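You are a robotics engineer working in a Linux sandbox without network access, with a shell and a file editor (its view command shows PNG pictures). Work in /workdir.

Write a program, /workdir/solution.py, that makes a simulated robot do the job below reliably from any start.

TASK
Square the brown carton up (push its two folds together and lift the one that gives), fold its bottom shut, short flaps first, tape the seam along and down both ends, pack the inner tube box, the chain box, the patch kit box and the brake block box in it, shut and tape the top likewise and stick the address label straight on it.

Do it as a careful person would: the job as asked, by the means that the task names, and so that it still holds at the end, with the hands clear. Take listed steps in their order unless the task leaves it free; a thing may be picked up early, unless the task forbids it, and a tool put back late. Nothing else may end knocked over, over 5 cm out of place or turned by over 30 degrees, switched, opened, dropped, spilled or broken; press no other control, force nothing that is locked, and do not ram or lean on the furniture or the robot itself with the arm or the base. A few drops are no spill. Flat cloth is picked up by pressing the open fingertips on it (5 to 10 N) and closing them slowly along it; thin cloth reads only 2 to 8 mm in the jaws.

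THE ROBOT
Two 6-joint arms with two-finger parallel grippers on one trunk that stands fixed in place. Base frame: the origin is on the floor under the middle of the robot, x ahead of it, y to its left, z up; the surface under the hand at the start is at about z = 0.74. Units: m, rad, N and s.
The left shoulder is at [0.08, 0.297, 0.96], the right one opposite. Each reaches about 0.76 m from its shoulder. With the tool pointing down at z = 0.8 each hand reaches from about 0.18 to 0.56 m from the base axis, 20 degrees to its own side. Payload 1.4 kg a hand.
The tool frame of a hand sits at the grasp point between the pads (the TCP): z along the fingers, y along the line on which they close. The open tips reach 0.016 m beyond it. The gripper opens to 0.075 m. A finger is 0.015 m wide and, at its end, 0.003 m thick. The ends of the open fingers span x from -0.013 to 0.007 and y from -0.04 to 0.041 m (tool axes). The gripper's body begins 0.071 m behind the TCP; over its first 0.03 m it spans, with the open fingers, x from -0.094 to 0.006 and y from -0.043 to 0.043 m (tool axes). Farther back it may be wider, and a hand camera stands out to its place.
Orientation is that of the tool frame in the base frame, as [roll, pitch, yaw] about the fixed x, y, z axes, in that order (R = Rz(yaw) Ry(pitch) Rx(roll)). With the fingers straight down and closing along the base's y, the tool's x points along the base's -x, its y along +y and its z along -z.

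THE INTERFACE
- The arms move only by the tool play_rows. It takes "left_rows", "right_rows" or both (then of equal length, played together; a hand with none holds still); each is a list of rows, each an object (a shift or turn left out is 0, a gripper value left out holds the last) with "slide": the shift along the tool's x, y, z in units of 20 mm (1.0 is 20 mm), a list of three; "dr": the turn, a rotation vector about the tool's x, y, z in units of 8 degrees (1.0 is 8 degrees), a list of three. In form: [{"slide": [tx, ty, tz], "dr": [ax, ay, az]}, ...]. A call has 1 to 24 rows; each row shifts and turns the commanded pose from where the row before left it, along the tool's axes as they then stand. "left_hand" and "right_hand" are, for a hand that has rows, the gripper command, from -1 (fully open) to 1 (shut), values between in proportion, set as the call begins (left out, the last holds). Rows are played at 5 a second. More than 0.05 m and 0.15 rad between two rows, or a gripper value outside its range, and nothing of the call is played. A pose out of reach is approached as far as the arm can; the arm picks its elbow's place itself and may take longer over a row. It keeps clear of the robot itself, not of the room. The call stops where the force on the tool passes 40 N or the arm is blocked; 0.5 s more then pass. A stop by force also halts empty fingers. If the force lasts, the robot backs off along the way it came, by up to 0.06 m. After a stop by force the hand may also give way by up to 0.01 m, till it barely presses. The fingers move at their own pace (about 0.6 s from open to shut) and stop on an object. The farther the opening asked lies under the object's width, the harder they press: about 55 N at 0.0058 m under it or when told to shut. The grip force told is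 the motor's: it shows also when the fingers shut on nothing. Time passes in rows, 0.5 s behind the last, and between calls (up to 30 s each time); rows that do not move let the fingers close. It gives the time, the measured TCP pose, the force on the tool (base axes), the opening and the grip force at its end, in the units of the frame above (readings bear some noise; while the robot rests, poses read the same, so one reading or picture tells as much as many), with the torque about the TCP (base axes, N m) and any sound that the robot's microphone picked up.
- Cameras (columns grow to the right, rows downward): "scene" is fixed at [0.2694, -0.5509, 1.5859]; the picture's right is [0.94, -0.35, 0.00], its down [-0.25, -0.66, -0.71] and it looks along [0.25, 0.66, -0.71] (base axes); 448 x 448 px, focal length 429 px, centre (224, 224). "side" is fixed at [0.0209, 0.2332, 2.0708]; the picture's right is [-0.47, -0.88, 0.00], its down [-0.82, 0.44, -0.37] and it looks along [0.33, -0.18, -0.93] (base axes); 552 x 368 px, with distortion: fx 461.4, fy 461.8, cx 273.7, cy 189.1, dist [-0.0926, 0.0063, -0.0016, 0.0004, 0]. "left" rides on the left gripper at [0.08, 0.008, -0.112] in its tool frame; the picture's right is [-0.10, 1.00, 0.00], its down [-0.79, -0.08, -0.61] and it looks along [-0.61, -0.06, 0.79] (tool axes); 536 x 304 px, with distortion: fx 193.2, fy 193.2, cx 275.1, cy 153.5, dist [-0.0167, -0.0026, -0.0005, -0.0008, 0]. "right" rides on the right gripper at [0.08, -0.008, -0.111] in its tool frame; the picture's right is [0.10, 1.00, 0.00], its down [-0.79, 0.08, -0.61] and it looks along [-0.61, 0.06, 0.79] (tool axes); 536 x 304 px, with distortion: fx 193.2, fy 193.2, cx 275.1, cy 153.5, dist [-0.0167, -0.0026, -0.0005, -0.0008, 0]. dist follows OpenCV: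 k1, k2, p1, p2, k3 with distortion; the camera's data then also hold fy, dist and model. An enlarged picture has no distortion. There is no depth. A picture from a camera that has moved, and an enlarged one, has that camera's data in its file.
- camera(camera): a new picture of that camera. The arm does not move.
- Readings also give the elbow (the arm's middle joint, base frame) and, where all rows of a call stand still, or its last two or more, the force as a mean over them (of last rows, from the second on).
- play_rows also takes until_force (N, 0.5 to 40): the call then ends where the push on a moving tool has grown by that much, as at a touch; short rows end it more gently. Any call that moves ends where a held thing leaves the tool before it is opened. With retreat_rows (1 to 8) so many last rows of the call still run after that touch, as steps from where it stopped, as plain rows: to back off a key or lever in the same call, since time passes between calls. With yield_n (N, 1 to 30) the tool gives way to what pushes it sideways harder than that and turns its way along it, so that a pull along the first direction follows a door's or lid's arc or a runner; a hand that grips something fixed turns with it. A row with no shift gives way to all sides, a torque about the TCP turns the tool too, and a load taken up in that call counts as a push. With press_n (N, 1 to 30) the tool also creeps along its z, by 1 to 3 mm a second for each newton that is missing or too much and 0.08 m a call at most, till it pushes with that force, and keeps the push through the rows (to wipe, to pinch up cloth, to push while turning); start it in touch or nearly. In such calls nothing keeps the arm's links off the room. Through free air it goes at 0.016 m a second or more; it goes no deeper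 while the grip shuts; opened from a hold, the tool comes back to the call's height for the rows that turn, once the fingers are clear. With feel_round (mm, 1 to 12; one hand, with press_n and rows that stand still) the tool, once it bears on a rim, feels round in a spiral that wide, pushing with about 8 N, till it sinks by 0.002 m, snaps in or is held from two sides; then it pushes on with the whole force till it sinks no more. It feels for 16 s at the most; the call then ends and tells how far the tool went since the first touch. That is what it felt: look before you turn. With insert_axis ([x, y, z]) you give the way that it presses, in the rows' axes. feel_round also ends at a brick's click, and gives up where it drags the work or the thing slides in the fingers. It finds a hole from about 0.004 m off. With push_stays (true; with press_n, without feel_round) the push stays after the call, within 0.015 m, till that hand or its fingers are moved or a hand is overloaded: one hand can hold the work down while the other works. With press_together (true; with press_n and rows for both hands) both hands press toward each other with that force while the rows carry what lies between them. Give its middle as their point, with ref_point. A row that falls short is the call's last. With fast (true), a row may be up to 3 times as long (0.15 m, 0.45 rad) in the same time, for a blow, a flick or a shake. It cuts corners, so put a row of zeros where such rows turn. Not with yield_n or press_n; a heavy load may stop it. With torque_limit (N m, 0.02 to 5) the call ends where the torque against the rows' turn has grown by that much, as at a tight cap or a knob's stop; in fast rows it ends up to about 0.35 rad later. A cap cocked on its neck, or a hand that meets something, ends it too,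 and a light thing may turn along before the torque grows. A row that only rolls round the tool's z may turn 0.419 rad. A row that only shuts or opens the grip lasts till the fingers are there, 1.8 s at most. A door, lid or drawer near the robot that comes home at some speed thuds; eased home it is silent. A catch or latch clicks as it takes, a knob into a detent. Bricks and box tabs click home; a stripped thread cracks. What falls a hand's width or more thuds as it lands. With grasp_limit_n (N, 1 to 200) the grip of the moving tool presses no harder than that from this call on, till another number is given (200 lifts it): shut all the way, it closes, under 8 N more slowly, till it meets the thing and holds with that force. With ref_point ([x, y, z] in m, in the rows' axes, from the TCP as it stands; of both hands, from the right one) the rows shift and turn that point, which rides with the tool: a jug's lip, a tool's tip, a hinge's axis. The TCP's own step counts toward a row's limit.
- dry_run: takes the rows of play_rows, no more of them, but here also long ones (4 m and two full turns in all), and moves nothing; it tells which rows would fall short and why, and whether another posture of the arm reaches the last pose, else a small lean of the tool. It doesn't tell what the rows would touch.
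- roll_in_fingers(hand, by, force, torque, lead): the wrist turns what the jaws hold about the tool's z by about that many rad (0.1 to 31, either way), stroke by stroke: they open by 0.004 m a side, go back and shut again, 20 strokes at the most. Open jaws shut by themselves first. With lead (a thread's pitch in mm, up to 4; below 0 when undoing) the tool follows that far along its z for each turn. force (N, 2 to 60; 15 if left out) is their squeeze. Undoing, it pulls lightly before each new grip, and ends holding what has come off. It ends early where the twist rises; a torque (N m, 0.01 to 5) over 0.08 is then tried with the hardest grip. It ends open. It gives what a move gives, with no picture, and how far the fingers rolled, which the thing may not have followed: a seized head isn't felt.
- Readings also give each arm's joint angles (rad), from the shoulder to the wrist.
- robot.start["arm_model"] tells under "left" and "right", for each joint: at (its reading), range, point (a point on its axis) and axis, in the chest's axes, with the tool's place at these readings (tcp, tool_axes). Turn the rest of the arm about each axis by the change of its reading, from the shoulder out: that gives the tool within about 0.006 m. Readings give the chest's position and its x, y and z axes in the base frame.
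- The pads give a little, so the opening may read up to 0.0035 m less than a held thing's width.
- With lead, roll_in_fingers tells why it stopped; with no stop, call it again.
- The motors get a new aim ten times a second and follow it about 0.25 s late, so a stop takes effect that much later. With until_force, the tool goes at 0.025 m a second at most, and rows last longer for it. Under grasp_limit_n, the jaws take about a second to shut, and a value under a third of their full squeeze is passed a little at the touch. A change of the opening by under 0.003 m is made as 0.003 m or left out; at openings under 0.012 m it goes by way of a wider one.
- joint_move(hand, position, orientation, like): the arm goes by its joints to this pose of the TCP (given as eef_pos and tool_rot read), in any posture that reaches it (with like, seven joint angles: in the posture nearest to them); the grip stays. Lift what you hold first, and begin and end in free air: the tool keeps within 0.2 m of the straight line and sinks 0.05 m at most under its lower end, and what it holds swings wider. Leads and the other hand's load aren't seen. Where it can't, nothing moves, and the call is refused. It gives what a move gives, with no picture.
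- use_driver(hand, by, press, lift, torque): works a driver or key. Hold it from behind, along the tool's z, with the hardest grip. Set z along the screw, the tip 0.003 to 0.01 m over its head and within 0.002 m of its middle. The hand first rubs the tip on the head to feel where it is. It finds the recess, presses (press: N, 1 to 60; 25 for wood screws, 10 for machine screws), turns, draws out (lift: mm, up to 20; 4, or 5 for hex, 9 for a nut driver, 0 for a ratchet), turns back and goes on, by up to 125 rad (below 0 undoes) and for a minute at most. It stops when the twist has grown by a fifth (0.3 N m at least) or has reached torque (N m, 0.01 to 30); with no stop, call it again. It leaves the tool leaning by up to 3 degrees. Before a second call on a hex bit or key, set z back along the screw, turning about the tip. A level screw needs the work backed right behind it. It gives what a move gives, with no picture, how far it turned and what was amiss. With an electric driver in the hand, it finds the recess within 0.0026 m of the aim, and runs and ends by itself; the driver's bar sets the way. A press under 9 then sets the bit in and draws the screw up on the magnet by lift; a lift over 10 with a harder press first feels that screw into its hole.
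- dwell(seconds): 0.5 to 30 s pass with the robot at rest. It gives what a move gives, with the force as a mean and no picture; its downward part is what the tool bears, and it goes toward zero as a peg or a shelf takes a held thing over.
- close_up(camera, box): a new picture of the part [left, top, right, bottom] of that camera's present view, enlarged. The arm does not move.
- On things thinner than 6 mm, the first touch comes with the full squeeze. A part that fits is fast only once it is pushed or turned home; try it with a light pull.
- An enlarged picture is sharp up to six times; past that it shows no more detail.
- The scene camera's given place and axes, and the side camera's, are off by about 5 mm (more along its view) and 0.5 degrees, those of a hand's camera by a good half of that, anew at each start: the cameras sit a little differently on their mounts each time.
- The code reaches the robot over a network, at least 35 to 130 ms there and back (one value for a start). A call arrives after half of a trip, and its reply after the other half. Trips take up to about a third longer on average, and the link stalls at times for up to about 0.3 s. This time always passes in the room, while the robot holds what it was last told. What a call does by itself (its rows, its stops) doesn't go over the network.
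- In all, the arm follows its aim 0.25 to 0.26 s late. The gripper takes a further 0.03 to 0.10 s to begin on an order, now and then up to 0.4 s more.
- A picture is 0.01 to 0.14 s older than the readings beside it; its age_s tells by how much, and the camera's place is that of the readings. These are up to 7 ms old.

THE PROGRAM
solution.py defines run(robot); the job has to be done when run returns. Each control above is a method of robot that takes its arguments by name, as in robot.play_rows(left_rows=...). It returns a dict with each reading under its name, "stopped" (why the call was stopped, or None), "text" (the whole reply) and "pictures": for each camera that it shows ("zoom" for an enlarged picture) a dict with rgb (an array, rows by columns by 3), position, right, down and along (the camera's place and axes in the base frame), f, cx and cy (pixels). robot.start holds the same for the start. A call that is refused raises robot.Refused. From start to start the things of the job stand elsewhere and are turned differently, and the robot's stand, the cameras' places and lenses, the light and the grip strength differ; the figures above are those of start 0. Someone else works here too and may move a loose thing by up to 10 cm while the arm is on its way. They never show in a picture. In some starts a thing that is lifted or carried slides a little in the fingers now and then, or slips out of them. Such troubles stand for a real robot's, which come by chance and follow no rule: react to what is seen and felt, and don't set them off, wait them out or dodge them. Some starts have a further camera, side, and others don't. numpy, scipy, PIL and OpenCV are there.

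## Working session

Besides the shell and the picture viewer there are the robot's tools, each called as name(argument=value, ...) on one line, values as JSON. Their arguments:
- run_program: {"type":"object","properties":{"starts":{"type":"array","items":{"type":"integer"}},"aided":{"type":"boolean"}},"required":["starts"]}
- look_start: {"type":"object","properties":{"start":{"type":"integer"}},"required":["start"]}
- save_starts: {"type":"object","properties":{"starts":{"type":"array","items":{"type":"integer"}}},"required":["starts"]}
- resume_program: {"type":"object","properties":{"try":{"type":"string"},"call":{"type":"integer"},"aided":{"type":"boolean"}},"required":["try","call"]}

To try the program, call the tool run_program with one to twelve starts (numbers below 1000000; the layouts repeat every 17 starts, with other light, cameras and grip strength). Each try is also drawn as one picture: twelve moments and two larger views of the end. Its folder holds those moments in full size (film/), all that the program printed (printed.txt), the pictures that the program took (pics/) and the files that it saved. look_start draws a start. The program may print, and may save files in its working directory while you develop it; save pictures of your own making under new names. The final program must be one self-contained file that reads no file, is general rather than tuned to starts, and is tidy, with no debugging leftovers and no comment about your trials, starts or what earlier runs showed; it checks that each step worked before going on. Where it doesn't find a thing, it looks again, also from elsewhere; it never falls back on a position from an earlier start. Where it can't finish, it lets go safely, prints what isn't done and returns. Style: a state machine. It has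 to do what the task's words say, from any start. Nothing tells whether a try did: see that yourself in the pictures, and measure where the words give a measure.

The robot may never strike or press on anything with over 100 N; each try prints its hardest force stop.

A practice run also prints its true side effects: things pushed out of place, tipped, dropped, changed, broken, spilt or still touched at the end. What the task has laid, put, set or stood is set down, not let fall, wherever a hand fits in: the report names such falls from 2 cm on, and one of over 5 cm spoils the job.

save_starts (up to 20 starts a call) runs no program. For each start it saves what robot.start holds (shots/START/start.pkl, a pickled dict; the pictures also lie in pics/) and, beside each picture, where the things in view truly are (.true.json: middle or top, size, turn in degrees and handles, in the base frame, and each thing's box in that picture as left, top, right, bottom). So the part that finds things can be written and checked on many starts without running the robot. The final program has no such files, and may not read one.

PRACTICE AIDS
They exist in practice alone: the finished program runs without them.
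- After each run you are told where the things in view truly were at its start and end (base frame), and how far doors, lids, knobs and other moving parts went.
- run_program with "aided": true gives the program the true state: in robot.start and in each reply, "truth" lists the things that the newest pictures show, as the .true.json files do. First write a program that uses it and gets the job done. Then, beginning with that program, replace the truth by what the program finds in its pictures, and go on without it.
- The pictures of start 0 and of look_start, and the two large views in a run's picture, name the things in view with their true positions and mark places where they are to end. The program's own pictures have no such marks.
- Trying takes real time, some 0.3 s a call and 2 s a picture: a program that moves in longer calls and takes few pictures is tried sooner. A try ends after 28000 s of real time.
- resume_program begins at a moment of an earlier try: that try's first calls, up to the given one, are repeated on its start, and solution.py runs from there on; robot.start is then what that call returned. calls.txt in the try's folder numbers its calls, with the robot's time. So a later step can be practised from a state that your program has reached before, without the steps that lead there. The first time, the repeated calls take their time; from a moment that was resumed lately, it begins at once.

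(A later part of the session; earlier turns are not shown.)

run_program(starts=[209,204,206,208,210,211,212,213,214,215,217], aided=false)

```text
start 209: the program ran to its end; ended at 1422 s after 943 calls; force stops 0; side effects: none; picture: runs/150_start209/film.png
truly, at the start (base frame, m): brown carton middle [0.415, -0.05, 0.742], turned -88.0 degrees; inner tube box middle [0.331, 0.156, 0.761], turned -46.0 degrees; brown carton inside top [0.371, -0.052, 0.823], turned -88.0 degrees; chain box middle [0.323, 0.282, 0.755], turned 25.0 degrees; patch kit box middle [0.446, 0.122, 0.752], turned -42.0 degrees; brake block box middle [0.469, 0.213, 0.755], turned -114.0 degrees; address label middle [0.585, 0.239, 0.815], turned -120.0 degrees; brown carton left bottom flap middle [0.327, -0.024, 0.748], turned to 0.0 degrees (shut 90.0, open 0.0); brown carton front bottom flap middle [0.324, -0.054, 0.742], turned to 0.0 degrees (shut 90.0, open 0.0); brown carton left wall middle [0.414, -0.02, 0.748], turned to 2.0 degrees (shut 90.0, open 0.0); brown carton back bottom flap middle [0.33, -0.214, 0.751], turned to 0.0 degrees (shut 90.0, open 0.0); brown carton back wall middle [0.422, -0.21, 0.751], turned to 178.0 degrees (shut 90.0, open 0.0); brown carton left top flap middle [0.501, -0.017, 0.748], turned to 0.0 degrees (shut 90.0, open 0.0); brown carton front top flap middle [0.507, -0.047, 0.742], turned to 0.0 degrees (shut 90.0, open 0.0); brown carton back top flap middle [0.513, -0.207, 0.751], turned to 0.0 degrees (shut 90.0, open 0.0); label feeder middle [0.607, 0.226, 0.777], turned -120.0 degrees
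truly, at the end (base frame, m): brown carton middle [0.482, -0.093, 0.792], turned -92.0 degrees; inner tube box middle [0.396, -0.143, 0.768], turned -92.0 degrees; brown carton inside top [0.4, -0.09, 0.748], turned -92.0 degrees; chain box middle [0.405, -0.029, 0.762], turned 88.0 degrees; address label middle [0.358, -0.088, 0.845], turned 178.0 degrees; brown carton right top flap middle [0.397, -0.163, 0.839], turned to 90.0 degrees (shut 90.0, open 0.0); brown carton back top flap middle [0.358, -0.092, 0.843], turned to 90.3 degrees (shut 90.0, open 0.0); brown carton right wall middle [0.396, -0.204, 0.792], turned to 88.7 degrees (shut 90.0, open 0.0); brown carton front top flap middle [0.441, -0.092, 0.843], turned to 90.2 degrees (shut 90.0, open 0.0)
truly, parts that move: brown carton left bottom flap turns from 90 (shut) to 0 (open) degrees: 0 at the start, 0 to 120.7 on the way, 89.7 at the end; brown carton front bottom flap turns from 90 (shut) to 0 (open) degrees: 0 at the start, -1.5 to 90.3 on the way, 90 at the end; brown carton left wall turns from 90 (shut) to 0 (open) degrees: 2 at the start, 2 to 135 on the way, 88.7 at the end; brown carton back bottom flap turns from 90 (shut) to 0 (open) degrees: 0 at the start, -2.2 to 90.3 on the way, 90 at the end; brown carton back wall turns from 90 (shut) to 0 (open) degrees: 178 at the start, 45 to 178 on the way, 91.3 at the end; brown carton left top flap turns from 90 (shut) to 0 (open) degrees: 0 at the start, -2.8 to 108.1 on the way, 90 at the end; brown carton front top flap turns from 90 (shut) to 0 (open) degrees: 0 at the start, -0.1 to 90.3 on the way, 90.2 at the end; brown carton back top flap turns from 90 (shut) to 0 (open) degrees: 0 at the start, -0.1 to 90.3 on the way, 90.3 at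 the end
Done.

start 204: the program ran to its end; ended at 1519 s after 1013 calls; force stops 0; side effects: none; picture: runs/150_start204/film.png
truly, at the start (base frame, m): brown carton middle [0.45, 0.01, 0.742], turned -90.0 degrees; inner tube box middle [0.333, 0.246, 0.761], turned 156.0 degrees; brown carton inside top [0.405, 0.01, 0.823], turned -90.0 degrees; chain box middle [0.392, 0.388, 0.755], turned 113.0 degrees; patch kit box middle [0.627, 0.092, 0.752], turned 46.0 degrees; brake block box middle [0.491, 0.398, 0.755], turned 154.0 degrees; address label middle [0.625, 0.24, 0.815], turned -90.0 degrees; red tape gun middle [0.498, -0.383, 0.769], turned 5.0 degrees; brown carton right bottom flap middle [0.362, -0.18, 0.745], turned to -0.0 degrees (shut 90.0, open 0.0); brown carton back bottom flap middle [0.359, -0.15, 0.751], turned to 0.0 degrees (shut 90.0, open 0.0); brown carton left bottom flap middle [0.363, 0.04, 0.748], turned to 0.0 degrees (shut 90.0, open 0.0); brown carton back wall middle [0.45, -0.15, 0.751], turned to 178.0 degrees (shut 90.0, open 0.0); brown carton front bottom flap middle [0.359, 0.01, 0.742], turned to 0.0 degrees (shut 90.0, open 0.0); brown carton left wall middle [0.45, 0.04, 0.748], turned to 2.0 degrees (shut 90.0, open 0.0); brown carton back top flap middle [0.541, -0.15, 0.751], turned to 0.0 degrees (shut 90.0, open 0.0); brown carton left top flap middle [0.537, 0.04, 0.748], turned to 0.0 degrees (shut 90.0, open 0.0)
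truly, at the end (base frame, m): brown carton middle [0.485, -0.087, 0.792], turned -91.0 degrees; inner tube box middle [0.403, -0.141, 0.768], turned 91.0 degrees; brown carton inside top [0.403, -0.086, 0.748], turned -91.0 degrees; chain box middle [0.406, -0.024, 0.762], turned 88.0 degrees; patch kit box middle [0.401, -0.153, 0.801], turned -91.0 degrees; brake block box middle [0.404, -0.029, 0.792], turned -91.0 degrees; address label middle [0.363, -0.096, 0.845], turned 180.0 degrees; brown carton right top flap middle [0.401, -0.159, 0.839], turned to 90.0 degrees (shut 90.0, open 0.0); brown carton back top flap middle [0.362, -0.09, 0.843], turned to 90.3 degrees (shut 90.0, open 0.0); brown carton right wall middle [0.402, -0.2, 0.792], turned to 88.5 degrees (shut 90.0, open 0.0)
truly, parts that move: brown carton right bottom flap turns from 90 (shut) to 0 (open) degrees: -0 at the start, -0 to 119.1 on the way, 89.7 at the end; brown carton back bottom flap turns from 90 (shut) to 0 (open) degrees: 0 at the start, -2.2 to 90.3 on the way, 90 at the end; brown carton left bottom flap turns from 90 (shut) to 0 (open) degrees: 0 at the start, 0 to 122.1 on the way, 89.7 at the end; brown carton back wall turns from 90 (shut) to 0 (open) degrees: 178 at the start, 45 to 178 on the way, 91.5 at the end; brown carton front bottom flap turns from 90 (shut) to 0 (open) degrees: 0 at the start, -1.3 to 90.3 on the way, 90 at the end; brown carton left wall turns from 90 (shut) to 0 (open) degrees: 2 at the start, 2 to 135 on the way, 88.5 at the end; brown carton back top flap turns from 90 (shut) to 0 (open) degrees: 0 at the start, -0.3 to 90.3 on the way, 90.3 at the end; brown carton left top flap turns from 90 (shut) to 0 (open) degrees: 0 at the start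, -1.8 to 109 on the way, 90 at the end
Done.

start 206: the program ran to its end; ended at 2025 s after 1281 calls; force stops 0; side effects: none; picture: runs/150_start206/film.png
truly, at the start (base frame, m): brown carton middle [0.331, 0.069, 0.742], turned -80.0 degrees; inner tube box middle [0.252, 0.461, 0.761], turned 144.0 degrees; brown carton inside top [0.287, 0.061, 0.823], turned -80.0 degrees; chain box middle [0.337, 0.337, 0.755], turned 15.0 degrees; patch kit box middle [0.362, 0.244, 0.752], turned -83.0 degrees; brake block box middle [0.231, 0.276, 0.755], turned -29.0 degrees; address label middle [0.513, 0.328, 0.815], turned -89.0 degrees; brown carton left bottom flap middle [0.239, 0.083, 0.748], turned to 0.0 degrees (shut 90.0, open 0.0); brown carton front bottom flap middle [0.241, 0.052, 0.742], turned to 0.0 degrees (shut 90.0, open 0.0); brown carton left wall middle [0.325, 0.098, 0.748], turned to 2.0 degrees (shut 90.0, open 0.0); brown carton back bottom flap middle [0.269, -0.105, 0.751], turned to 0.0 degrees (shut 90.0, open 0.0); brown carton back wall middle [0.359, -0.089, 0.751], turned to 178.0 degrees (shut 90.0, open 0.0); brown carton left top flap middle [0.411, 0.114, 0.748], turned to 0.0 degrees (shut 90.0, open 0.0); brown carton front top flap middle [0.42, 0.085, 0.742], turned to 0.0 degrees (shut 90.0, open 0.0); brown carton back top flap middle [0.449, -0.072, 0.751], turned to 0.0 degrees (shut 90.0, open 0.0); label feeder middle [0.539, 0.328, 0.777], turned -89.0 degrees
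truly, at the end (base frame, m): brown carton middle [0.476, -0.09, 0.792], turned -89.0 degrees; inner tube box middle [0.396, -0.142, 0.768], turned -88.0 degrees; brown carton inside top [0.394, -0.091, 0.748], turned -89.0 degrees; chain box middle [0.395, -0.031, 0.762], turned 91.0 degrees; patch kit box middle [0.396, -0.148, 0.801], turned -88.0 degrees; brake block box middle [0.394, -0.033, 0.792], turned 91.0 degrees; address label middle [0.348, -0.103, 0.845], turned 179.0 degrees; brown carton right top flap middle [0.396, -0.161, 0.839], turned to 90.0 degrees (shut 90.0, open 0.0); brown carton back top flap middle [0.353, -0.089, 0.843], turned to 90.3 degrees (shut 90.0, open 0.0); brown carton right wall middle [0.396, -0.202, 0.792], turned to 90.9 degrees (shut 90.0, open 0.0); brown carton front top flap middle [0.435, -0.091, 0.843], turned to 90.2 degrees (shut 90.0, open 0.0); red tape gun middle [0.375, -0.335, 0.769], turned 0.0 degrees
truly, parts that move: brown carton left bottom flap turns from 90 (shut) to 0 (open) degrees: 0 at the start, 0 to 110.7 on the way, 89.7 at the end; brown carton front bottom flap turns from 90 (shut) to 0 (open) degrees: 0 at the start, 0 to 90.3 on the way, 90 at the end; brown carton left wall turns from 90 (shut) to 0 (open) degrees: 2 at the start, 2 to 135 on the way, 90.9 at the end; brown carton back bottom flap turns from 90 (shut) to 0 (open) degrees: 0 at the start, -0.4 to 90.3 on the way, 90 at the end; brown carton back wall turns from 90 (shut) to 0 (open) degrees: 178 at the start, 45 to 178 on the way, 89.1 at the end; brown carton left top flap turns from 90 (shut) to 0 (open) degrees: 0 at the start, 0 to 112.1 on the way, 90 at the end; brown carton front top flap turns from 90 (shut) to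 0 (open) degrees: 0 at the start, -1.2 to 90.3 on the way, 90.2 at the end; brown carton back top flap turns from 90 (shut) to 0 (open) degrees: 0 at the start, 0 to 90.3 on the way, 90.3 at the end
fold_short_flaps: the carton has gone askew
pack: no posture serves to pack the inner tube box
Done.

start 208: the program ran to its end; ended at 1361 s after 953 calls; force stops 0; side effects: none; picture: runs/150_start208/film.png
truly, at the start (base frame, m): brown carton middle [0.39, -0.052, 0.742], turned -80.0 degrees; inner tube box middle [0.29, 0.131, 0.761], turned 22.0 degrees; brown carton inside top [0.346, -0.06, 0.824], turned -80.0 degrees; chain box middle [0.621, 0.273, 0.755], turned 168.0 degrees; patch kit box middle [0.411, 0.269, 0.752], turned 179.0 degrees; brake block box middle [0.377, 0.363, 0.755], turned -77.0 degrees; address label middle [0.612, 0.159, 0.815], turned -88.0 degrees; brown carton left bottom flap middle [0.298, -0.038, 0.748], turned to 0.0 degrees (shut 90.0, open 0.0); brown carton front bottom flap middle [0.3, -0.069, 0.742], turned to 0.0 degrees (shut 90.0, open 0.0); brown carton left wall middle [0.385, -0.023, 0.748], turned to 2.0 degrees (shut 90.0, open 0.0); brown carton back bottom flap middle [0.329, -0.226, 0.751], turned to 0.0 degrees (shut 90.0, open 0.0); brown carton left top flap middle [0.471, -0.007, 0.748], turned to 0.0 degrees (shut 90.0, open 0.0); brown carton front top flap middle [0.48, -0.036, 0.742], turned to 0.0 degrees (shut 90.0, open 0.0); brown carton back wall middle [0.418, -0.21, 0.751], turned to 178.0 degrees (shut 90.0, open 0.0); label feeder middle [0.638, 0.159, 0.777], turned -88.0 degrees; brown carton back top flap middle [0.508, -0.193, 0.751], turned to 0.0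 degrees (shut 90.0, open 0.0)
truly, at the end (base frame, m): brown carton middle [0.476, -0.087, 0.792], turned -91.0 degrees; inner tube box middle [0.392, -0.137, 0.768], turned 89.0 degrees; brown carton inside top [0.395, -0.087, 0.748], turned -91.0 degrees; chain box middle [0.396, -0.03, 0.762], turned 88.0 degrees; patch kit box middle [0.393, -0.155, 0.801], turned 89.0 degrees; brake block box middle [0.396, -0.033, 0.792], turned 89.0 degrees; address label middle [0.349, -0.1, 0.845], turned 179.0 degrees; brown carton right top flap middle [0.393, -0.16, 0.839], turned to 90.0 degrees (shut 90.0, open 0.0); brown carton back top flap middle [0.353, -0.09, 0.843], turned to 90.3 degrees (shut 90.0, open 0.0); brown carton right wall middle [0.393, -0.2, 0.792], turned to 88.7 degrees (shut 90.0, open 0.0); brown carton front top flap middle [0.436, -0.087, 0.843], turned to 90.2 degrees (shut 90.0, open 0.0)
truly, parts that move: brown carton left bottom flap turns from 90 (shut) to 0 (open) degrees: 0 at the start, 0 to 115.6 on the way, 89.7 at the end; brown carton front bottom flap turns from 90 (shut) to 0 (open) degrees: 0 at the start, -0.5 to 90.3 on the way, 90 at the end; brown carton left wall turns from 90 (shut) to 0 (open) degrees: 2 at the start, 2 to 135 on the way, 88.7 at the end; brown carton back bottom flap turns from 90 (shut) to 0 (open) degrees: 0 at the start, 0 to 90.3 on the way, 90 at the end; brown carton left top flap turns from 90 (shut) to 0 (open) degrees: 0 at the start, -0.7 to 110.1 on the way, 90 at the end; brown carton front top flap turns from 90 (shut) to 0 (open) degrees: 0 at the start, -2.3 to 90.3 on the way, 90.2 at the end; brown carton back wall turns from 90 (shut) to 0 (open) degrees: 178 at the start,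 45 to 178 on the way, 91.3 at the end; brown carton back top flap turns from 90 (shut) to 0 (open) degrees: 0 at the start, 0 to 90.3 on the way, 90.3 at the end
Done.

start 210: the program ran to its end; ended at 2031 s after 1305 calls; force stops 0; side effects: none; picture: runs/150_start210/film.png
truly, at the start (base frame, m): brown carton middle [0.401, -0.016, 0.742], turned -68.0 degrees; inner tube box middle [0.291, 0.16, 0.761], turned 15.0 degrees; brown carton inside top [0.36, -0.033, 0.823], turned -68.0 degrees; chain box middle [0.304, 0.29, 0.755], turned -19.0 degrees; patch kit box middle [0.416, 0.18, 0.752], turned -109.0 degrees; brake block box middle [0.445, 0.312, 0.755], turned 15.0 degrees; address label middle [0.603, 0.174, 0.815], turned -59.0 degrees; brown carton left bottom flap middle [0.309, -0.022, 0.748], turned to 0.0 degrees (shut 90.0, open 0.0); brown carton front bottom flap middle [0.317, -0.051, 0.742], turned to 0.0 degrees (shut 90.0, open 0.0); brown carton left wall middle [0.39, 0.012, 0.748], turned to 2.0 degrees (shut 90.0, open 0.0); brown carton back bottom flap middle [0.378, -0.199, 0.751], turned to 0.0 degrees (shut 90.0, open 0.0); brown carton left top flap middle [0.47, 0.045, 0.748], turned to 0.0 degrees (shut 90.0, open 0.0); brown carton right bottom flap middle [0.393, -0.225, 0.745], turned to -0.0 degrees (shut 90.0, open 0.0); brown carton back wall middle [0.462, -0.164, 0.751], turned to 178.0 degrees (shut 90.0, open 0.0); brown carton front top flap middle [0.485, 0.019, 0.742], turned to 0.0 degrees (shut 90.0, open 0.0); brown carton right wall middle [0.474, -0.192, 0.745], turned to 2.0 degrees (shut 90.0, open 0.0)
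truly, at the end (base frame, m): brown carton middle [0.48, -0.107, 0.792], turned -91.0 degrees; inner tube box middle [0.398, -0.158, 0.768], turned 90.0 degrees; chain box middle [0.401, -0.042, 0.762], turned 88.0 degrees; patch kit box middle [0.395, -0.166, 0.801], turned -91.0 degrees; address label middle [0.357, -0.116, 0.845], turned 180.0 degrees; brown carton right top flap middle [0.395, -0.178, 0.839], turned to 90.0 degrees (shut 90.0, open 0.0); brown carton back top flap middle [0.357, -0.108, 0.843], turned to 90.2 degrees (shut 90.0, open 0.0); brown carton right wall middle [0.395, -0.218, 0.792], turned to 88.4 degrees (shut 90.0, open 0.0); brown carton front top flap middle [0.439, -0.106, 0.843], turned to 90.2 degrees (shut 90.0, open 0.0); brown carton back wall middle [0.316, -0.107, 0.792], turned to 91.6 degrees (shut 90.0, open 0.0)
truly, parts that move: brown carton left bottom flap turns from 90 (shut) to 0 (open) degrees: 0 at the start, 0 to 115.8 on the way, 89.7 at the end; brown carton front bottom flap turns from 90 (shut) to 0 (open) degrees: 0 at the start, -1.5 to 90.3 on the way, 90 at the end; brown carton left wall turns from 90 (shut) to 0 (open) degrees: 2 at the start, 2 to 135 on the way, 88.4 at the end; brown carton back bottom flap turns from 90 (shut) to 0 (open) degrees: 0 at the start, -1.5 to 90.3 on the way, 90 at the end; brown carton left top flap turns from 90 (shut) to 0 (open) degrees: 0 at the start, -0.9 to 109.5 on the way, 90 at the end; brown carton right bottom flap turns from 90 (shut) to 0 (open) degrees: -0 at the start, -0 to 108.9 on the way, 89.7 at the end; brown carton back wall turns from 90 (shut) to 0 (open) degrees: 178 at the start, 45 to 178 on the way, 91.6 at the end; brown carton front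 top flap turns from 90 (shut) to 0 (open) degrees: 0 at the start, -2 to 90.3 on the way, 90.2 at the end
tape: a move was cut short: stopped in row 18 (right hand): the held thing left the tool; the commanded pose is now the measured one
right_gun: a move was cut short: stopped in row 3 (right hand): the held thing left the tool; the commanded pose is now the measured one
pack: a move was cut short: stopped in row 5 (right hand): the held thing left the tool; the commanded pose is now the measured one
tape_far_end: a move was cut short: stopped in row 22 (right hand): the held thing left the tool; the commanded pose is now the measured one
Done.

start 211: the program ran to its end; ended at 1325 s after 937 calls; force stops 0; side effects: none; picture: runs/150_start211/film.png
truly, at the start (base frame, m): brown carton middle [0.493, -0.073, 0.742], turned -73.0 degrees; inner tube box middle [0.381, 0.166, 0.761], turned -51.0 degrees; brown carton inside top [0.45, -0.086, 0.823], turned -73.0 degrees; chain box middle [0.415, 0.295, 0.755], turned 63.0 degrees; patch kit box middle [0.601, 0.179, 0.752], turned 151.0 degrees; brake block box middle [0.617, 0.287, 0.755], turned 61.0 degrees; address label middle [0.704, 0.212, 0.815], turned -88.0 degrees; brown carton left bottom flap middle [0.4, -0.069, 0.748], turned to 0.0 degrees (shut 90.0, open 0.0); brown carton front bottom flap middle [0.405, -0.099, 0.742], turned to 0.0 degrees (shut 90.0, open 0.0); brown carton left wall middle [0.484, -0.044, 0.748], turned to 2.0 degrees (shut 90.0, open 0.0); brown carton back bottom flap middle [0.451, -0.252, 0.751], turned to 0.0 degrees (shut 90.0, open 0.0); brown carton right bottom flap middle [0.463, -0.28, 0.745], turned to -0.0 degrees (shut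 90.0, open 0.0); brown carton back wall middle [0.538, -0.226, 0.751], turned to 178.0 degrees (shut 90.0, open 0.0); brown carton left top flap middle [0.568, -0.019, 0.748], turned to 0.0 degrees (shut 90.0, open 0.0); brown carton front top flap middle [0.58, -0.047, 0.742], turned to 0.0 degrees (shut 90.0, open 0.0); brown carton right wall middle [0.547, -0.255, 0.745], turned to 2.0 degrees (shut 90.0, open 0.0)
truly, at the end (base frame, m): brown carton middle [0.485, -0.088, 0.792], turned -89.0 degrees; inner tube box middle [0.406, -0.144, 0.768], turned -88.0 degrees; brown carton inside top [0.403, -0.09, 0.748], turned -89.0 degrees; chain box middle [0.406, -0.029, 0.762], turned 90.0 degrees; patch kit box middle [0.404, -0.152, 0.801], turned 92.0 degrees; brake block box middle [0.403, -0.03, 0.792], turned 91.0 degrees; address label middle [0.369, -0.101, 0.845], turned -178.0 degrees; brown carton right top flap middle [0.404, -0.162, 0.839], turned to 90.0 degrees (shut 90.0, open 0.0); brown carton back top flap middle [0.362, -0.093, 0.843], turned to 90.3 degrees (shut 90.0, open 0.0); brown carton right wall middle [0.405, -0.203, 0.792], turned to 89.4 degrees (shut 90.0, open 0.0); brown carton front top flap middle [0.444, -0.089, 0.843], turned to 90.2 degrees (shut 90.0, open 0.0)
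truly, parts that move: brown carton left bottom flap turns from 90 (shut) to 0 (open) degrees: 0 at the start, 0 to 116.6 on the way, 89.7 at the end; brown carton front bottom flap turns from 90 (shut) to 0 (open) degrees: 0 at the start, 0 to 90.3 on the way, 90 at the end; brown carton left wall turns from 90 (shut) to 0 (open) degrees: 2 at the start, 2 to 135 on the way, 89.4 at the end; brown carton back bottom flap turns from 90 (shut) to 0 (open) degrees: 0 at the start, -2.5 to 90.3 on the way, 90 at the end; brown carton right bottom flap turns from 90 (shut) to 0 (open) degrees: -0 at the start, -0 to 116.3 on the way, 89.7 at the end; brown carton back wall turns from 90 (shut) to 0 (open) degrees: 178 at the start, 45 to 178 on the way, 90.6 at the end; brown carton left top flap turns from 90 (shut) to 0 (open) degrees: 0 at the start, -1 to 109 on the way, 90 at the end; brown carton front top flap turns from 90 (shut) to 0 (open) degrees: 0 at the start, -2.8 to 90.3 on the way, 90.2 at the end
Done.

start 212: the program ran to its end; ended at 1490 s after 1011 calls; force stops 0; side effects: none; picture: runs/150_start212/film.png
truly, at the start (base frame, m): brown carton middle [0.4, -0.04, 0.742], turned -90.0 degrees; inner tube box middle [0.32, 0.155, 0.761], turned 2.0 degrees; brown carton inside top [0.355, -0.04, 0.823], turned -90.0 degrees; chain box middle [0.34, 0.314, 0.755], turned 165.0 degrees; patch kit box middle [0.45, 0.15, 0.752], turned -93.0 degrees; brake block box middle [0.573, 0.039, 0.755], turned -144.0 degrees; address label middle [0.575, 0.19, 0.815], turned -90.0 degrees; brown carton back bottom flap middle [0.309, -0.2, 0.751], turned to 0.0 degrees (shut 90.0, open 0.0); brown carton front bottom flap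 middle [0.309, -0.04, 0.742], turned to 0.0 degrees (shut 90.0, open 0.0); brown carton left bottom flap middle [0.313, -0.01, 0.748], turned to 0.0 degrees (shut 90.0, open 0.0); brown carton back wall middle [0.4, -0.2, 0.751], turned to 178.0 degrees (shut 90.0, open 0.0); brown carton left wall middle [0.4, -0.01, 0.748], turned to 2.0 degrees (shut 90.0, open 0.0); brown carton right bottom flap middle [0.312, -0.23, 0.745], turned to -0.0 degrees (shut 90.0, open 0.0); brown carton right wall middle [0.4, -0.23, 0.745], turned to 2.0 degrees (shut 90.0, open 0.0); brown carton back top flap middle [0.491, -0.2, 0.751], turned to 0.0 degrees (shut 90.0, open 0.0); brown carton front top flap middle [0.491, -0.04, 0.742], turned to 0.0 degrees (shut 90.0, open 0.0)
truly, at the end (base frame, m): brown carton middle [0.484, -0.09, 0.792], turned -91.0 degrees; inner tube box middle [0.401, -0.141, 0.768], turned 89.0 degrees; brown carton inside top [0.402, -0.089, 0.748], turned -91.0 degrees; chain box middle [0.406, -0.028, 0.762], turned -91.0 degrees; patch kit box middle [0.398, -0.149, 0.801], turned 89.0 degrees; brake block box middle [0.403, -0.033, 0.792], turned 88.0 degrees; address label middle [0.363, -0.098, 0.846], turned 178.0 degrees; brown carton right top flap middle [0.401, -0.161, 0.839], turned to 90.0 degrees (shut 90.0, open 0.0); brown carton back top flap middle [0.361, -0.089, 0.843], turned to 90.3 degrees (shut 90.0, open 0.0); brown carton right wall middle [0.4, -0.201, 0.792], turned to 89.6 degrees (shut 90.0, open 0.0); brown carton front top flap middle [0.443, -0.09, 0.843], turned to 90.2 degrees (shut 90.0, open 0.0)
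truly, parts that move: brown carton back bottom flap turns from 90 (shut) to 0 (open) degrees: 0 at the start, -1.4 to 90.3 on the way, 90 at the end; brown carton front bottom flap turns from 90 (shut) to 0 (open) degrees: 0 at the start, 0 to 90.3 on the way, 90 at the end; brown carton left bottom flap turns from 90 (shut) to 0 (open) degrees: 0 at the start, 0 to 119.8 on the way, 89.7 at the end; brown carton back wall turns from 90 (shut) to 0 (open) degrees: 178 at the start, 45 to 178 on the way, 90.4 at the end; brown carton left wall turns from 90 (shut) to 0 (open) degrees: 2 at the start, 2 to 135 on the way, 89.6 at the end; brown carton right bottom flap turns from 90 (shut) to 0 (open) degrees: -0 at the start, -0 to 115.7 on the way, 89.7 at the end; brown carton right wall turns from 90 (shut) to 0 (open) degrees: 2 at the start, 2 to 135 on the way, 89.6 at the end; brown carton back top flap turns from 90 (shut) to 0 (open) degrees: 0 at the start, -0.5 to 90.3 on the way, 90.3 at the end
Done.

start 213: the program ran to its end; ended at 1464 s after 1000 calls; force stops 0; side effects: none; picture: runs/150_start213/film.png
truly, at the start (base frame, m): brown carton middle [0.471, -0.118, 0.742], turned -71.0 degrees; inner tube box middle [0.377, 0.124, 0.761], turned 0.0 degrees; brown carton inside top [0.429, -0.133, 0.823], turned -71.0 degrees; chain box middle [0.375, 0.279, 0.755], turned 84.0 degrees; patch kit box middle [0.514, 0.211, 0.752], turned -20.0 degrees; brake block box middle [0.479, 0.097, 0.755], turned -176.0 degrees; address label middle [0.632, 0.19, 0.815], turned -67.0 degrees; brown carton left bottom flap middle [0.379, -0.118, 0.748], turned to 0.0 degrees (shut 90.0, open 0.0); brown carton front bottom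 flap middle [0.385, -0.148, 0.742], turned to 0.0 degrees (shut 90.0, open 0.0); brown carton left wall middle [0.461, -0.09, 0.748], turned to 2.0 degrees (shut 90.0, open 0.0); brown carton back bottom flap middle [0.437, -0.299, 0.751], turned to 0.0 degrees (shut 90.0, open 0.0); brown carton right bottom flap middle [0.45, -0.326, 0.745], turned to -0.0 degrees (shut 90.0, open 0.0); brown carton left top flap middle [0.544, -0.061, 0.748], turned to 0.0 degrees (shut 90.0, open 0.0); brown carton back wall middle [0.523, -0.269, 0.751], turned to 178.0 degrees (shut 90.0, open 0.0); brown carton front top flap middle [0.557, -0.089, 0.742], turned to 0.0 degrees (shut 90.0, open 0.0); brown carton right wall middle [0.533, -0.298, 0.745], turned to 2.0 degrees (shut 90.0, open 0.0)
truly, at the end (base frame, m): brown carton middle [0.479, -0.082, 0.792], turned -90.0 degrees; inner tube box middle [0.398, -0.135, 0.768], turned -89.0 degrees; brake block box middle [0.399, -0.025, 0.792], turned -90.0 degrees; address label middle [0.353, -0.095, 0.845], turned -179.0 degrees; brown carton right top flap middle [0.397, -0.155, 0.839], turned to 90.0 degrees (shut 90.0, open 0.0); brown carton back top flap middle [0.356, -0.085, 0.843], turned to 90.3 degrees (shut 90.0, open 0.0); brown carton right wall middle [0.397, -0.195, 0.792], turned to 88.8 degrees (shut 90.0, open 0.0); brown carton front top flap middle [0.438, -0.082, 0.843], turned to 90.2 degrees (shut 90.0, open 0.0)
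truly, parts that move: brown carton left bottom flap turns from 90 (shut) to 0 (open) degrees: 0 at the start, -0.6 to 114.9 on the way, 89.7 at the end; brown carton front bottom flap turns from 90 (shut) to 0 (open) degrees: 0 at the start, -0.1 to 90.3 on the way, 90 at the end; brown carton left wall turns from 90 (shut) to 0 (open) degrees: 2 at the start, 2 to 135 on the way, 88.8 at the end; brown carton back bottom flap turns from 90 (shut) to 0 (open) degrees: 0 at the start, -0.3 to 90.3 on the way, 90 at the end; brown carton right bottom flap turns from 90 (shut) to 0 (open) degrees: -0 at the start, -8.3 to 114 on the way, 89.7 at the end; brown carton left top flap turns from 90 (shut) to 0 (open) degrees: 0 at the start, -1.5 to 108.5 on the way, 90 at the end; brown carton back wall turns from 90 (shut) to 0 (open) degrees: 178 at the start, 45 to 178 on the way, 91.2 at the end; brown carton front top flap turns from 90 (shut) to 0 (open) degrees: 0 at the start, -1.7 to 90.3 on the way, 90.2 at the end
Done.

start 214: the program ran to its end; ended at 1441 s after 971 calls; force stops 0; side effects: none; picture: runs/150_start214/film.png
truly, at the start (base frame, m): brown carton middle [0.288, -0.08, 0.742], turned -76.0 degrees; inner tube box middle [0.262, 0.168, 0.761], turned -89.0 degrees; brown carton inside top [0.245, -0.091, 0.823], turned -76.0 degrees; chain box middle [0.236, 0.305, 0.755], turned -55.0 degrees; patch kit box middle [0.407, 0.226, 0.752], turned 143.0 degrees; brake block box middle [0.432, 0.349, 0.755], turned 50.0 degrees; address label middle [0.521, 0.244, 0.815], turned -90.0 degrees; brown carton left wall middle [0.281, -0.051, 0.748], turned to 2.0 degrees (shut 90.0, open 0.0); brown carton left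 top flap middle [0.366, -0.029, 0.748], turned to 0.0 degrees (shut 90.0, open 0.0); brown carton left bottom flap middle [0.196, -0.072, 0.748], turned to 0.0 degrees (shut 90.0, open 0.0); brown carton front top flap middle [0.377, -0.057, 0.742], turned to 0.0 degrees (shut 90.0, open 0.0); brown carton front bottom flap middle [0.2, -0.102, 0.742], turned to 0.0 degrees (shut 90.0, open 0.0); brown carton back wall middle [0.328, -0.235, 0.751], turned to 178.0 degrees (shut 90.0, open 0.0); brown carton back top flap middle [0.417, -0.212, 0.751], turned to 0.0 degrees (shut 90.0, open 0.0); brown carton back bottom flap middle [0.24, -0.257, 0.751], turned to 0.0 degrees (shut 90.0, open 0.0); label feeder middle [0.547, 0.244, 0.777], turned -90.0 degrees
truly, at the end (base frame, m): brown carton middle [0.475, -0.09, 0.792], turned -90.0 degrees; inner tube box middle [0.391, -0.141, 0.768], turned -90.0 degrees; chain box middle [0.392, -0.041, 0.762], turned 91.0 degrees; patch kit box middle [0.393, -0.159, 0.801], turned 92.0 degrees; brake block box middle [0.39, -0.043, 0.792], turned -92.0 degrees; address label middle [0.348, -0.107, 0.845], turned -180.0 degrees; brown carton right top flap middle [0.392, -0.163, 0.839], turned to 90.0 degrees (shut 90.0, open 0.0); brown carton back top flap middle [0.352, -0.094, 0.843], turned to 90.2 degrees (shut 90.0, open 0.0); brown carton right wall middle [0.393, -0.204, 0.792], turned to 88.4 degrees (shut 90.0, open 0.0); brown carton front top flap middle [0.434, -0.09, 0.843], turned to 90.2 degrees (shut 90.0, open 0.0); brown carton back wall middle [0.311, -0.094, 0.792], turned to 91.6 degrees (shut 90.0, open 0.0)
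truly, parts that move: brown carton left wall turns from 90 (shut) to 0 (open) degrees: 2 at the start, 2 to 135 on the way, 88.4 at the end; brown carton left top flap turns from 90 (shut) to 0 (open) degrees: 0 at the start, 0 to 108.8 on the way, 89.9 at the end; brown carton left bottom flap turns from 90 (shut) to 0 (open) degrees: 0 at the start, 0 to 118.5 on the way, 89.7 at the end; brown carton front top flap turns from 90 (shut) to 0 (open) degrees: 0 at the start, -0.2 to 90.3 on the way, 90.2 at the end; brown carton front bottom flap turns from 90 (shut) to 0 (open) degrees: 0 at the start, -1.5 to 90.3 on the way, 90 at the end; brown carton back wall turns from 90 (shut) to 0 (open) degrees: 178 at the start, 45 to 178 on the way, 91.6 at the end; brown carton back top flap turns from 90 (shut) to 0 (open) degrees: 0 at the start, -1.3 to 90.3 on the way, 90.2 at the end; brown carton back bottom flap turns from 90 (shut) to 0 (open) degrees: 0 at the start, -2.5 to 90.3 on the way, 90 at the end
Done.

start 215: the program ran to its end; ended at 1472 s after 971 calls; force stops 0; side effects: none; picture: runs/150_start215/film.png
truly, at the start (base frame, m): brown carton middle [0.45, -0.09, 0.742], turned -90.0 degrees; inner tube box middle [0.476, 0.132, 0.761], turned 29.0 degrees; brown carton inside top [0.405, -0.09, 0.823], turned -90.0 degrees; chain box middle [0.33, 0.24, 0.755], turned -128.0 degrees; patch kit box middle [0.626, -0.011, 0.752], turned 76.0 degrees; brake block box middle [0.511, 0.27, 0.755], turned 147.0 degrees; address label middle [0.625, 0.14, 0.815], turned -90.0 degrees; brown carton left bottom flap middle [0.363, -0.06, 0.748], turned to 0.0 degrees (shut 90.0, open 0.0); brown carton front bottom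 flap middle [0.359, -0.09, 0.742], turned to 0.0 degrees (shut 90.0, open 0.0); brown carton left wall middle [0.45, -0.06, 0.748], turned to 2.0 degrees (shut 90.0, open 0.0); brown carton back bottom flap middle [0.359, -0.25, 0.751], turned to 0.0 degrees (shut 90.0, open 0.0); brown carton right bottom flap middle [0.363, -0.28, 0.745], turned to -0.0 degrees (shut 90.0, open 0.0); brown carton back wall middle [0.45, -0.25, 0.751], turned to 178.0 degrees (shut 90.0, open 0.0); brown carton left top flap middle [0.537, -0.06, 0.748], turned to 0.0 degrees (shut 90.0, open 0.0); brown carton front top flap middle [0.541, -0.09, 0.742], turned to 0.0 degrees (shut 90.0, open 0.0); brown carton right wall middle [0.45, -0.28, 0.745], turned to 2.0 degrees (shut 90.0, open 0.0)
truly, at the end (base frame, m): brown carton middle [0.483, -0.091, 0.792], turned -89.0 degrees; inner tube box middle [0.403, -0.146, 0.768], turned -89.0 degrees; brown carton inside top [0.401, -0.092, 0.748], turned -89.0 degrees; chain box middle [0.403, -0.035, 0.762], turned -90.0 degrees; patch kit box middle [0.402, -0.154, 0.801], turned -88.0 degrees; brake block box middle [0.401, -0.036, 0.792], turned -90.0 degrees; address label middle [0.359, -0.1, 0.845], turned -180.0 degrees; brown carton right top flap middle [0.402, -0.164, 0.839], turned to 90.0 degrees (shut 90.0, open 0.0); brown carton back top flap middle [0.36, -0.095, 0.843], turned to 90.3 degrees (shut 90.0, open 0.0); brown carton right wall middle [0.403, -0.205, 0.792], turned to 88.9 degrees (shut 90.0, open 0.0); brown carton front top flap middle [0.442, -0.091, 0.843], turned to 90.2 degrees (shut 90.0, open 0.0); brown carton back wall middle [0.319, -0.096, 0.792], turned to 91.1 degrees (shut 90.0, open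 0.0)
truly, parts that move: brown carton left bottom flap turns from 90 (shut) to 0 (open) degrees: 0 at the start, -1.4 to 109.9 on the way, 89.7 at the end; brown carton front bottom flap turns from 90 (shut) to 0 (open) degrees: 0 at the start, 0 to 90.3 on the way, 90 at the end; brown carton left wall turns from 90 (shut) to 0 (open) degrees: 2 at the start, 2 to 135 on the way, 88.9 at the end; brown carton back bottom flap turns from 90 (shut) to 0 (open) degrees: 0 at the start, -0.7 to 90.3 on the way, 90 at the end; brown carton right bottom flap turns from 90 (shut) to 0 (open) degrees: -0 at the start, -7.3 to 111.1 on the way, 89.7 at the end; brown carton back wall turns from 90 (shut) to 0 (open) degrees: 178 at the start, 45 to 178 on the way, 91.1 at the end; brown carton left top flap turns from 90 (shut) to 0 (open) degrees: 0 at the start, -1.7 to 109 on the way, 90 at the end; brown carton front top flap turns from 90 (shut) to 0 (open) degrees: 0 at the start, -0.7 to 90.3 on the way, 90.2 at the end
Done.

start 217: the program ran to its end; ended at 1448 s after 964 calls; force stops 0; side effects: none; picture: runs/150_start217/film.png
truly, at the start (base frame, m): brown carton middle [0.251, -0.009, 0.742], turned -85.0 degrees; inner tube box middle [0.255, 0.173, 0.761], turned 6.0 degrees; brown carton inside top [0.206, -0.013, 0.823], turned -85.0 degrees; chain box middle [0.253, 0.266, 0.755], turned 4.0 degrees; patch kit box middle [0.441, 0.356, 0.752], turned 10.0 degrees; brake block box middle [0.352, 0.261, 0.755], turned 90.0 degrees; address label middle [0.489, 0.179, 0.815], turned -77.0 degrees; brown carton left wall middle [0.248, 0.021, 0.748], turned to 2.0 degrees (shut 90.0, open 0.0); brown carton left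 top flap middle [0.335, 0.03, 0.748], turned to 0.0 degrees (shut 90.0, open 0.0); brown carton front top flap middle [0.342, 0.0, 0.742], turned to 0.0 degrees (shut 90.0, open 0.0); brown carton left bottom flap middle [0.161, 0.013, 0.748], turned to 0.0 degrees (shut 90.0, open 0.0); brown carton front bottom flap middle [0.16, -0.017, 0.742], turned to 0.0 degrees (shut 90.0, open 0.0); brown carton back wall middle [0.266, -0.168, 0.751], turned to 178.0 degrees (shut 90.0, open 0.0); brown carton back top flap middle [0.357, -0.159, 0.751], turned to 0.0 degrees (shut 90.0, open 0.0); brown carton back bottom flap middle [0.175, -0.176, 0.751], turned to 0.0 degrees (shut 90.0, open 0.0); label feeder middle [0.514, 0.185, 0.777], turned -77.0 degrees
truly, at the end (base frame, m): brown carton middle [0.482, -0.085, 0.792], turned -89.0 degrees; inner tube box middle [0.404, -0.134, 0.768], turned 91.0 degrees; chain box middle [0.403, -0.024, 0.762], turned -90.0 degrees; patch kit box middle [0.402, -0.146, 0.801], turned -89.0 degrees; brake block box middle [0.4, -0.031, 0.792], turned -90.0 degrees; address label middle [0.356, -0.095, 0.845], turned -179.0 degrees; brown carton right top flap middle [0.401, -0.16, 0.839], turned to 90.0 degrees (shut 90.0, open 0.0); brown carton back top flap middle [0.36, -0.092, 0.843], turned to 90.3 degrees (shut 90.0, open 0.0); brown carton right wall middle [0.403, -0.201, 0.792], turned to 88.1 degrees (shut 90.0, open 0.0); brown carton front top flap middle [0.442, -0.086, 0.843], turned to 90.2 degrees (shut 90.0, open 0.0)
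truly, parts that move: brown carton left wall turns from 90 (shut) to 0 (open) degrees: 2 at the start, 2 to 135 on the way, 88.1 at the end; brown carton left top flap turns from 90 (shut) to 0 (open) degrees: 0 at the start, -1.5 to 109.4 on the way, 90 at the end; brown carton front top flap turns from 90 (shut) to 0 (open) degrees: 0 at the start, 0 to 90.3 on the way, 90.2 at the end; brown carton left bottom flap turns from 90 (shut) to 0 (open) degrees: 0 at the start, 0 to 113.5 on the way, 89.7 at the end; brown carton front bottom flap turns from 90 (shut) to 0 (open) degrees: 0 at the start, -0.2 to 90.3 on the way, 90 at the end; brown carton back wall turns from 90 (shut) to 0 (open) degrees: 178 at the start, 45 to 178 on the way, 91.9 at the end; brown carton back top flap turns from 90 (shut) to 0 (open) degrees: 0 at the start, -0.3 to 90.3 on the way, 90.3 at the end; brown carton back bottom flap turns from 90 (shut) to 0 (open) degrees: 0 at the start, -0.8 to 90.3 on the way, 90 at the end
Done.
```

```bash
cd /workdir; cmp solution.py solution_150.py && cmp solution.py runs/150_start210/solution.py && echo same; timeout 40 python3 tools/ends.py 150; timeout 60 python3 tools/far.py 150; cat tools/ends.py | head -12 | cut -c1-200
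```

```text
same
"tools/ends.py RUN: the last close-up of each try"
import sys,glob,cv2,numpy as np
ims=[]
for run in sorted(glob.glob('/workdir/runs/%s_*'%sys.argv[1])):
    f=sorted(glob.glob(run+'/film/*.png')+glob.glob(run+'/kept_film/*.png'),key=lambda f:f.split('/')[-1])[-1]; im=cv2.imread(f); im=cv2.resize(im,(380,380),interpolation=cv2.INTER_AREA)
    cv2.putText(im,run.split('start')[-1],(4,16),0,.6,(0,255,255),2); ims.append(im)
c=min(len(ims),5 if len(ims)>6 else 3); ims+=[ims[0]*0]*(-len(ims)%c)
cv2.imwrite('/workdir/view/a.png',np.vstack([np.hstack(ims[i:i+c]) for i in range(0,len(ims),c)]))
```

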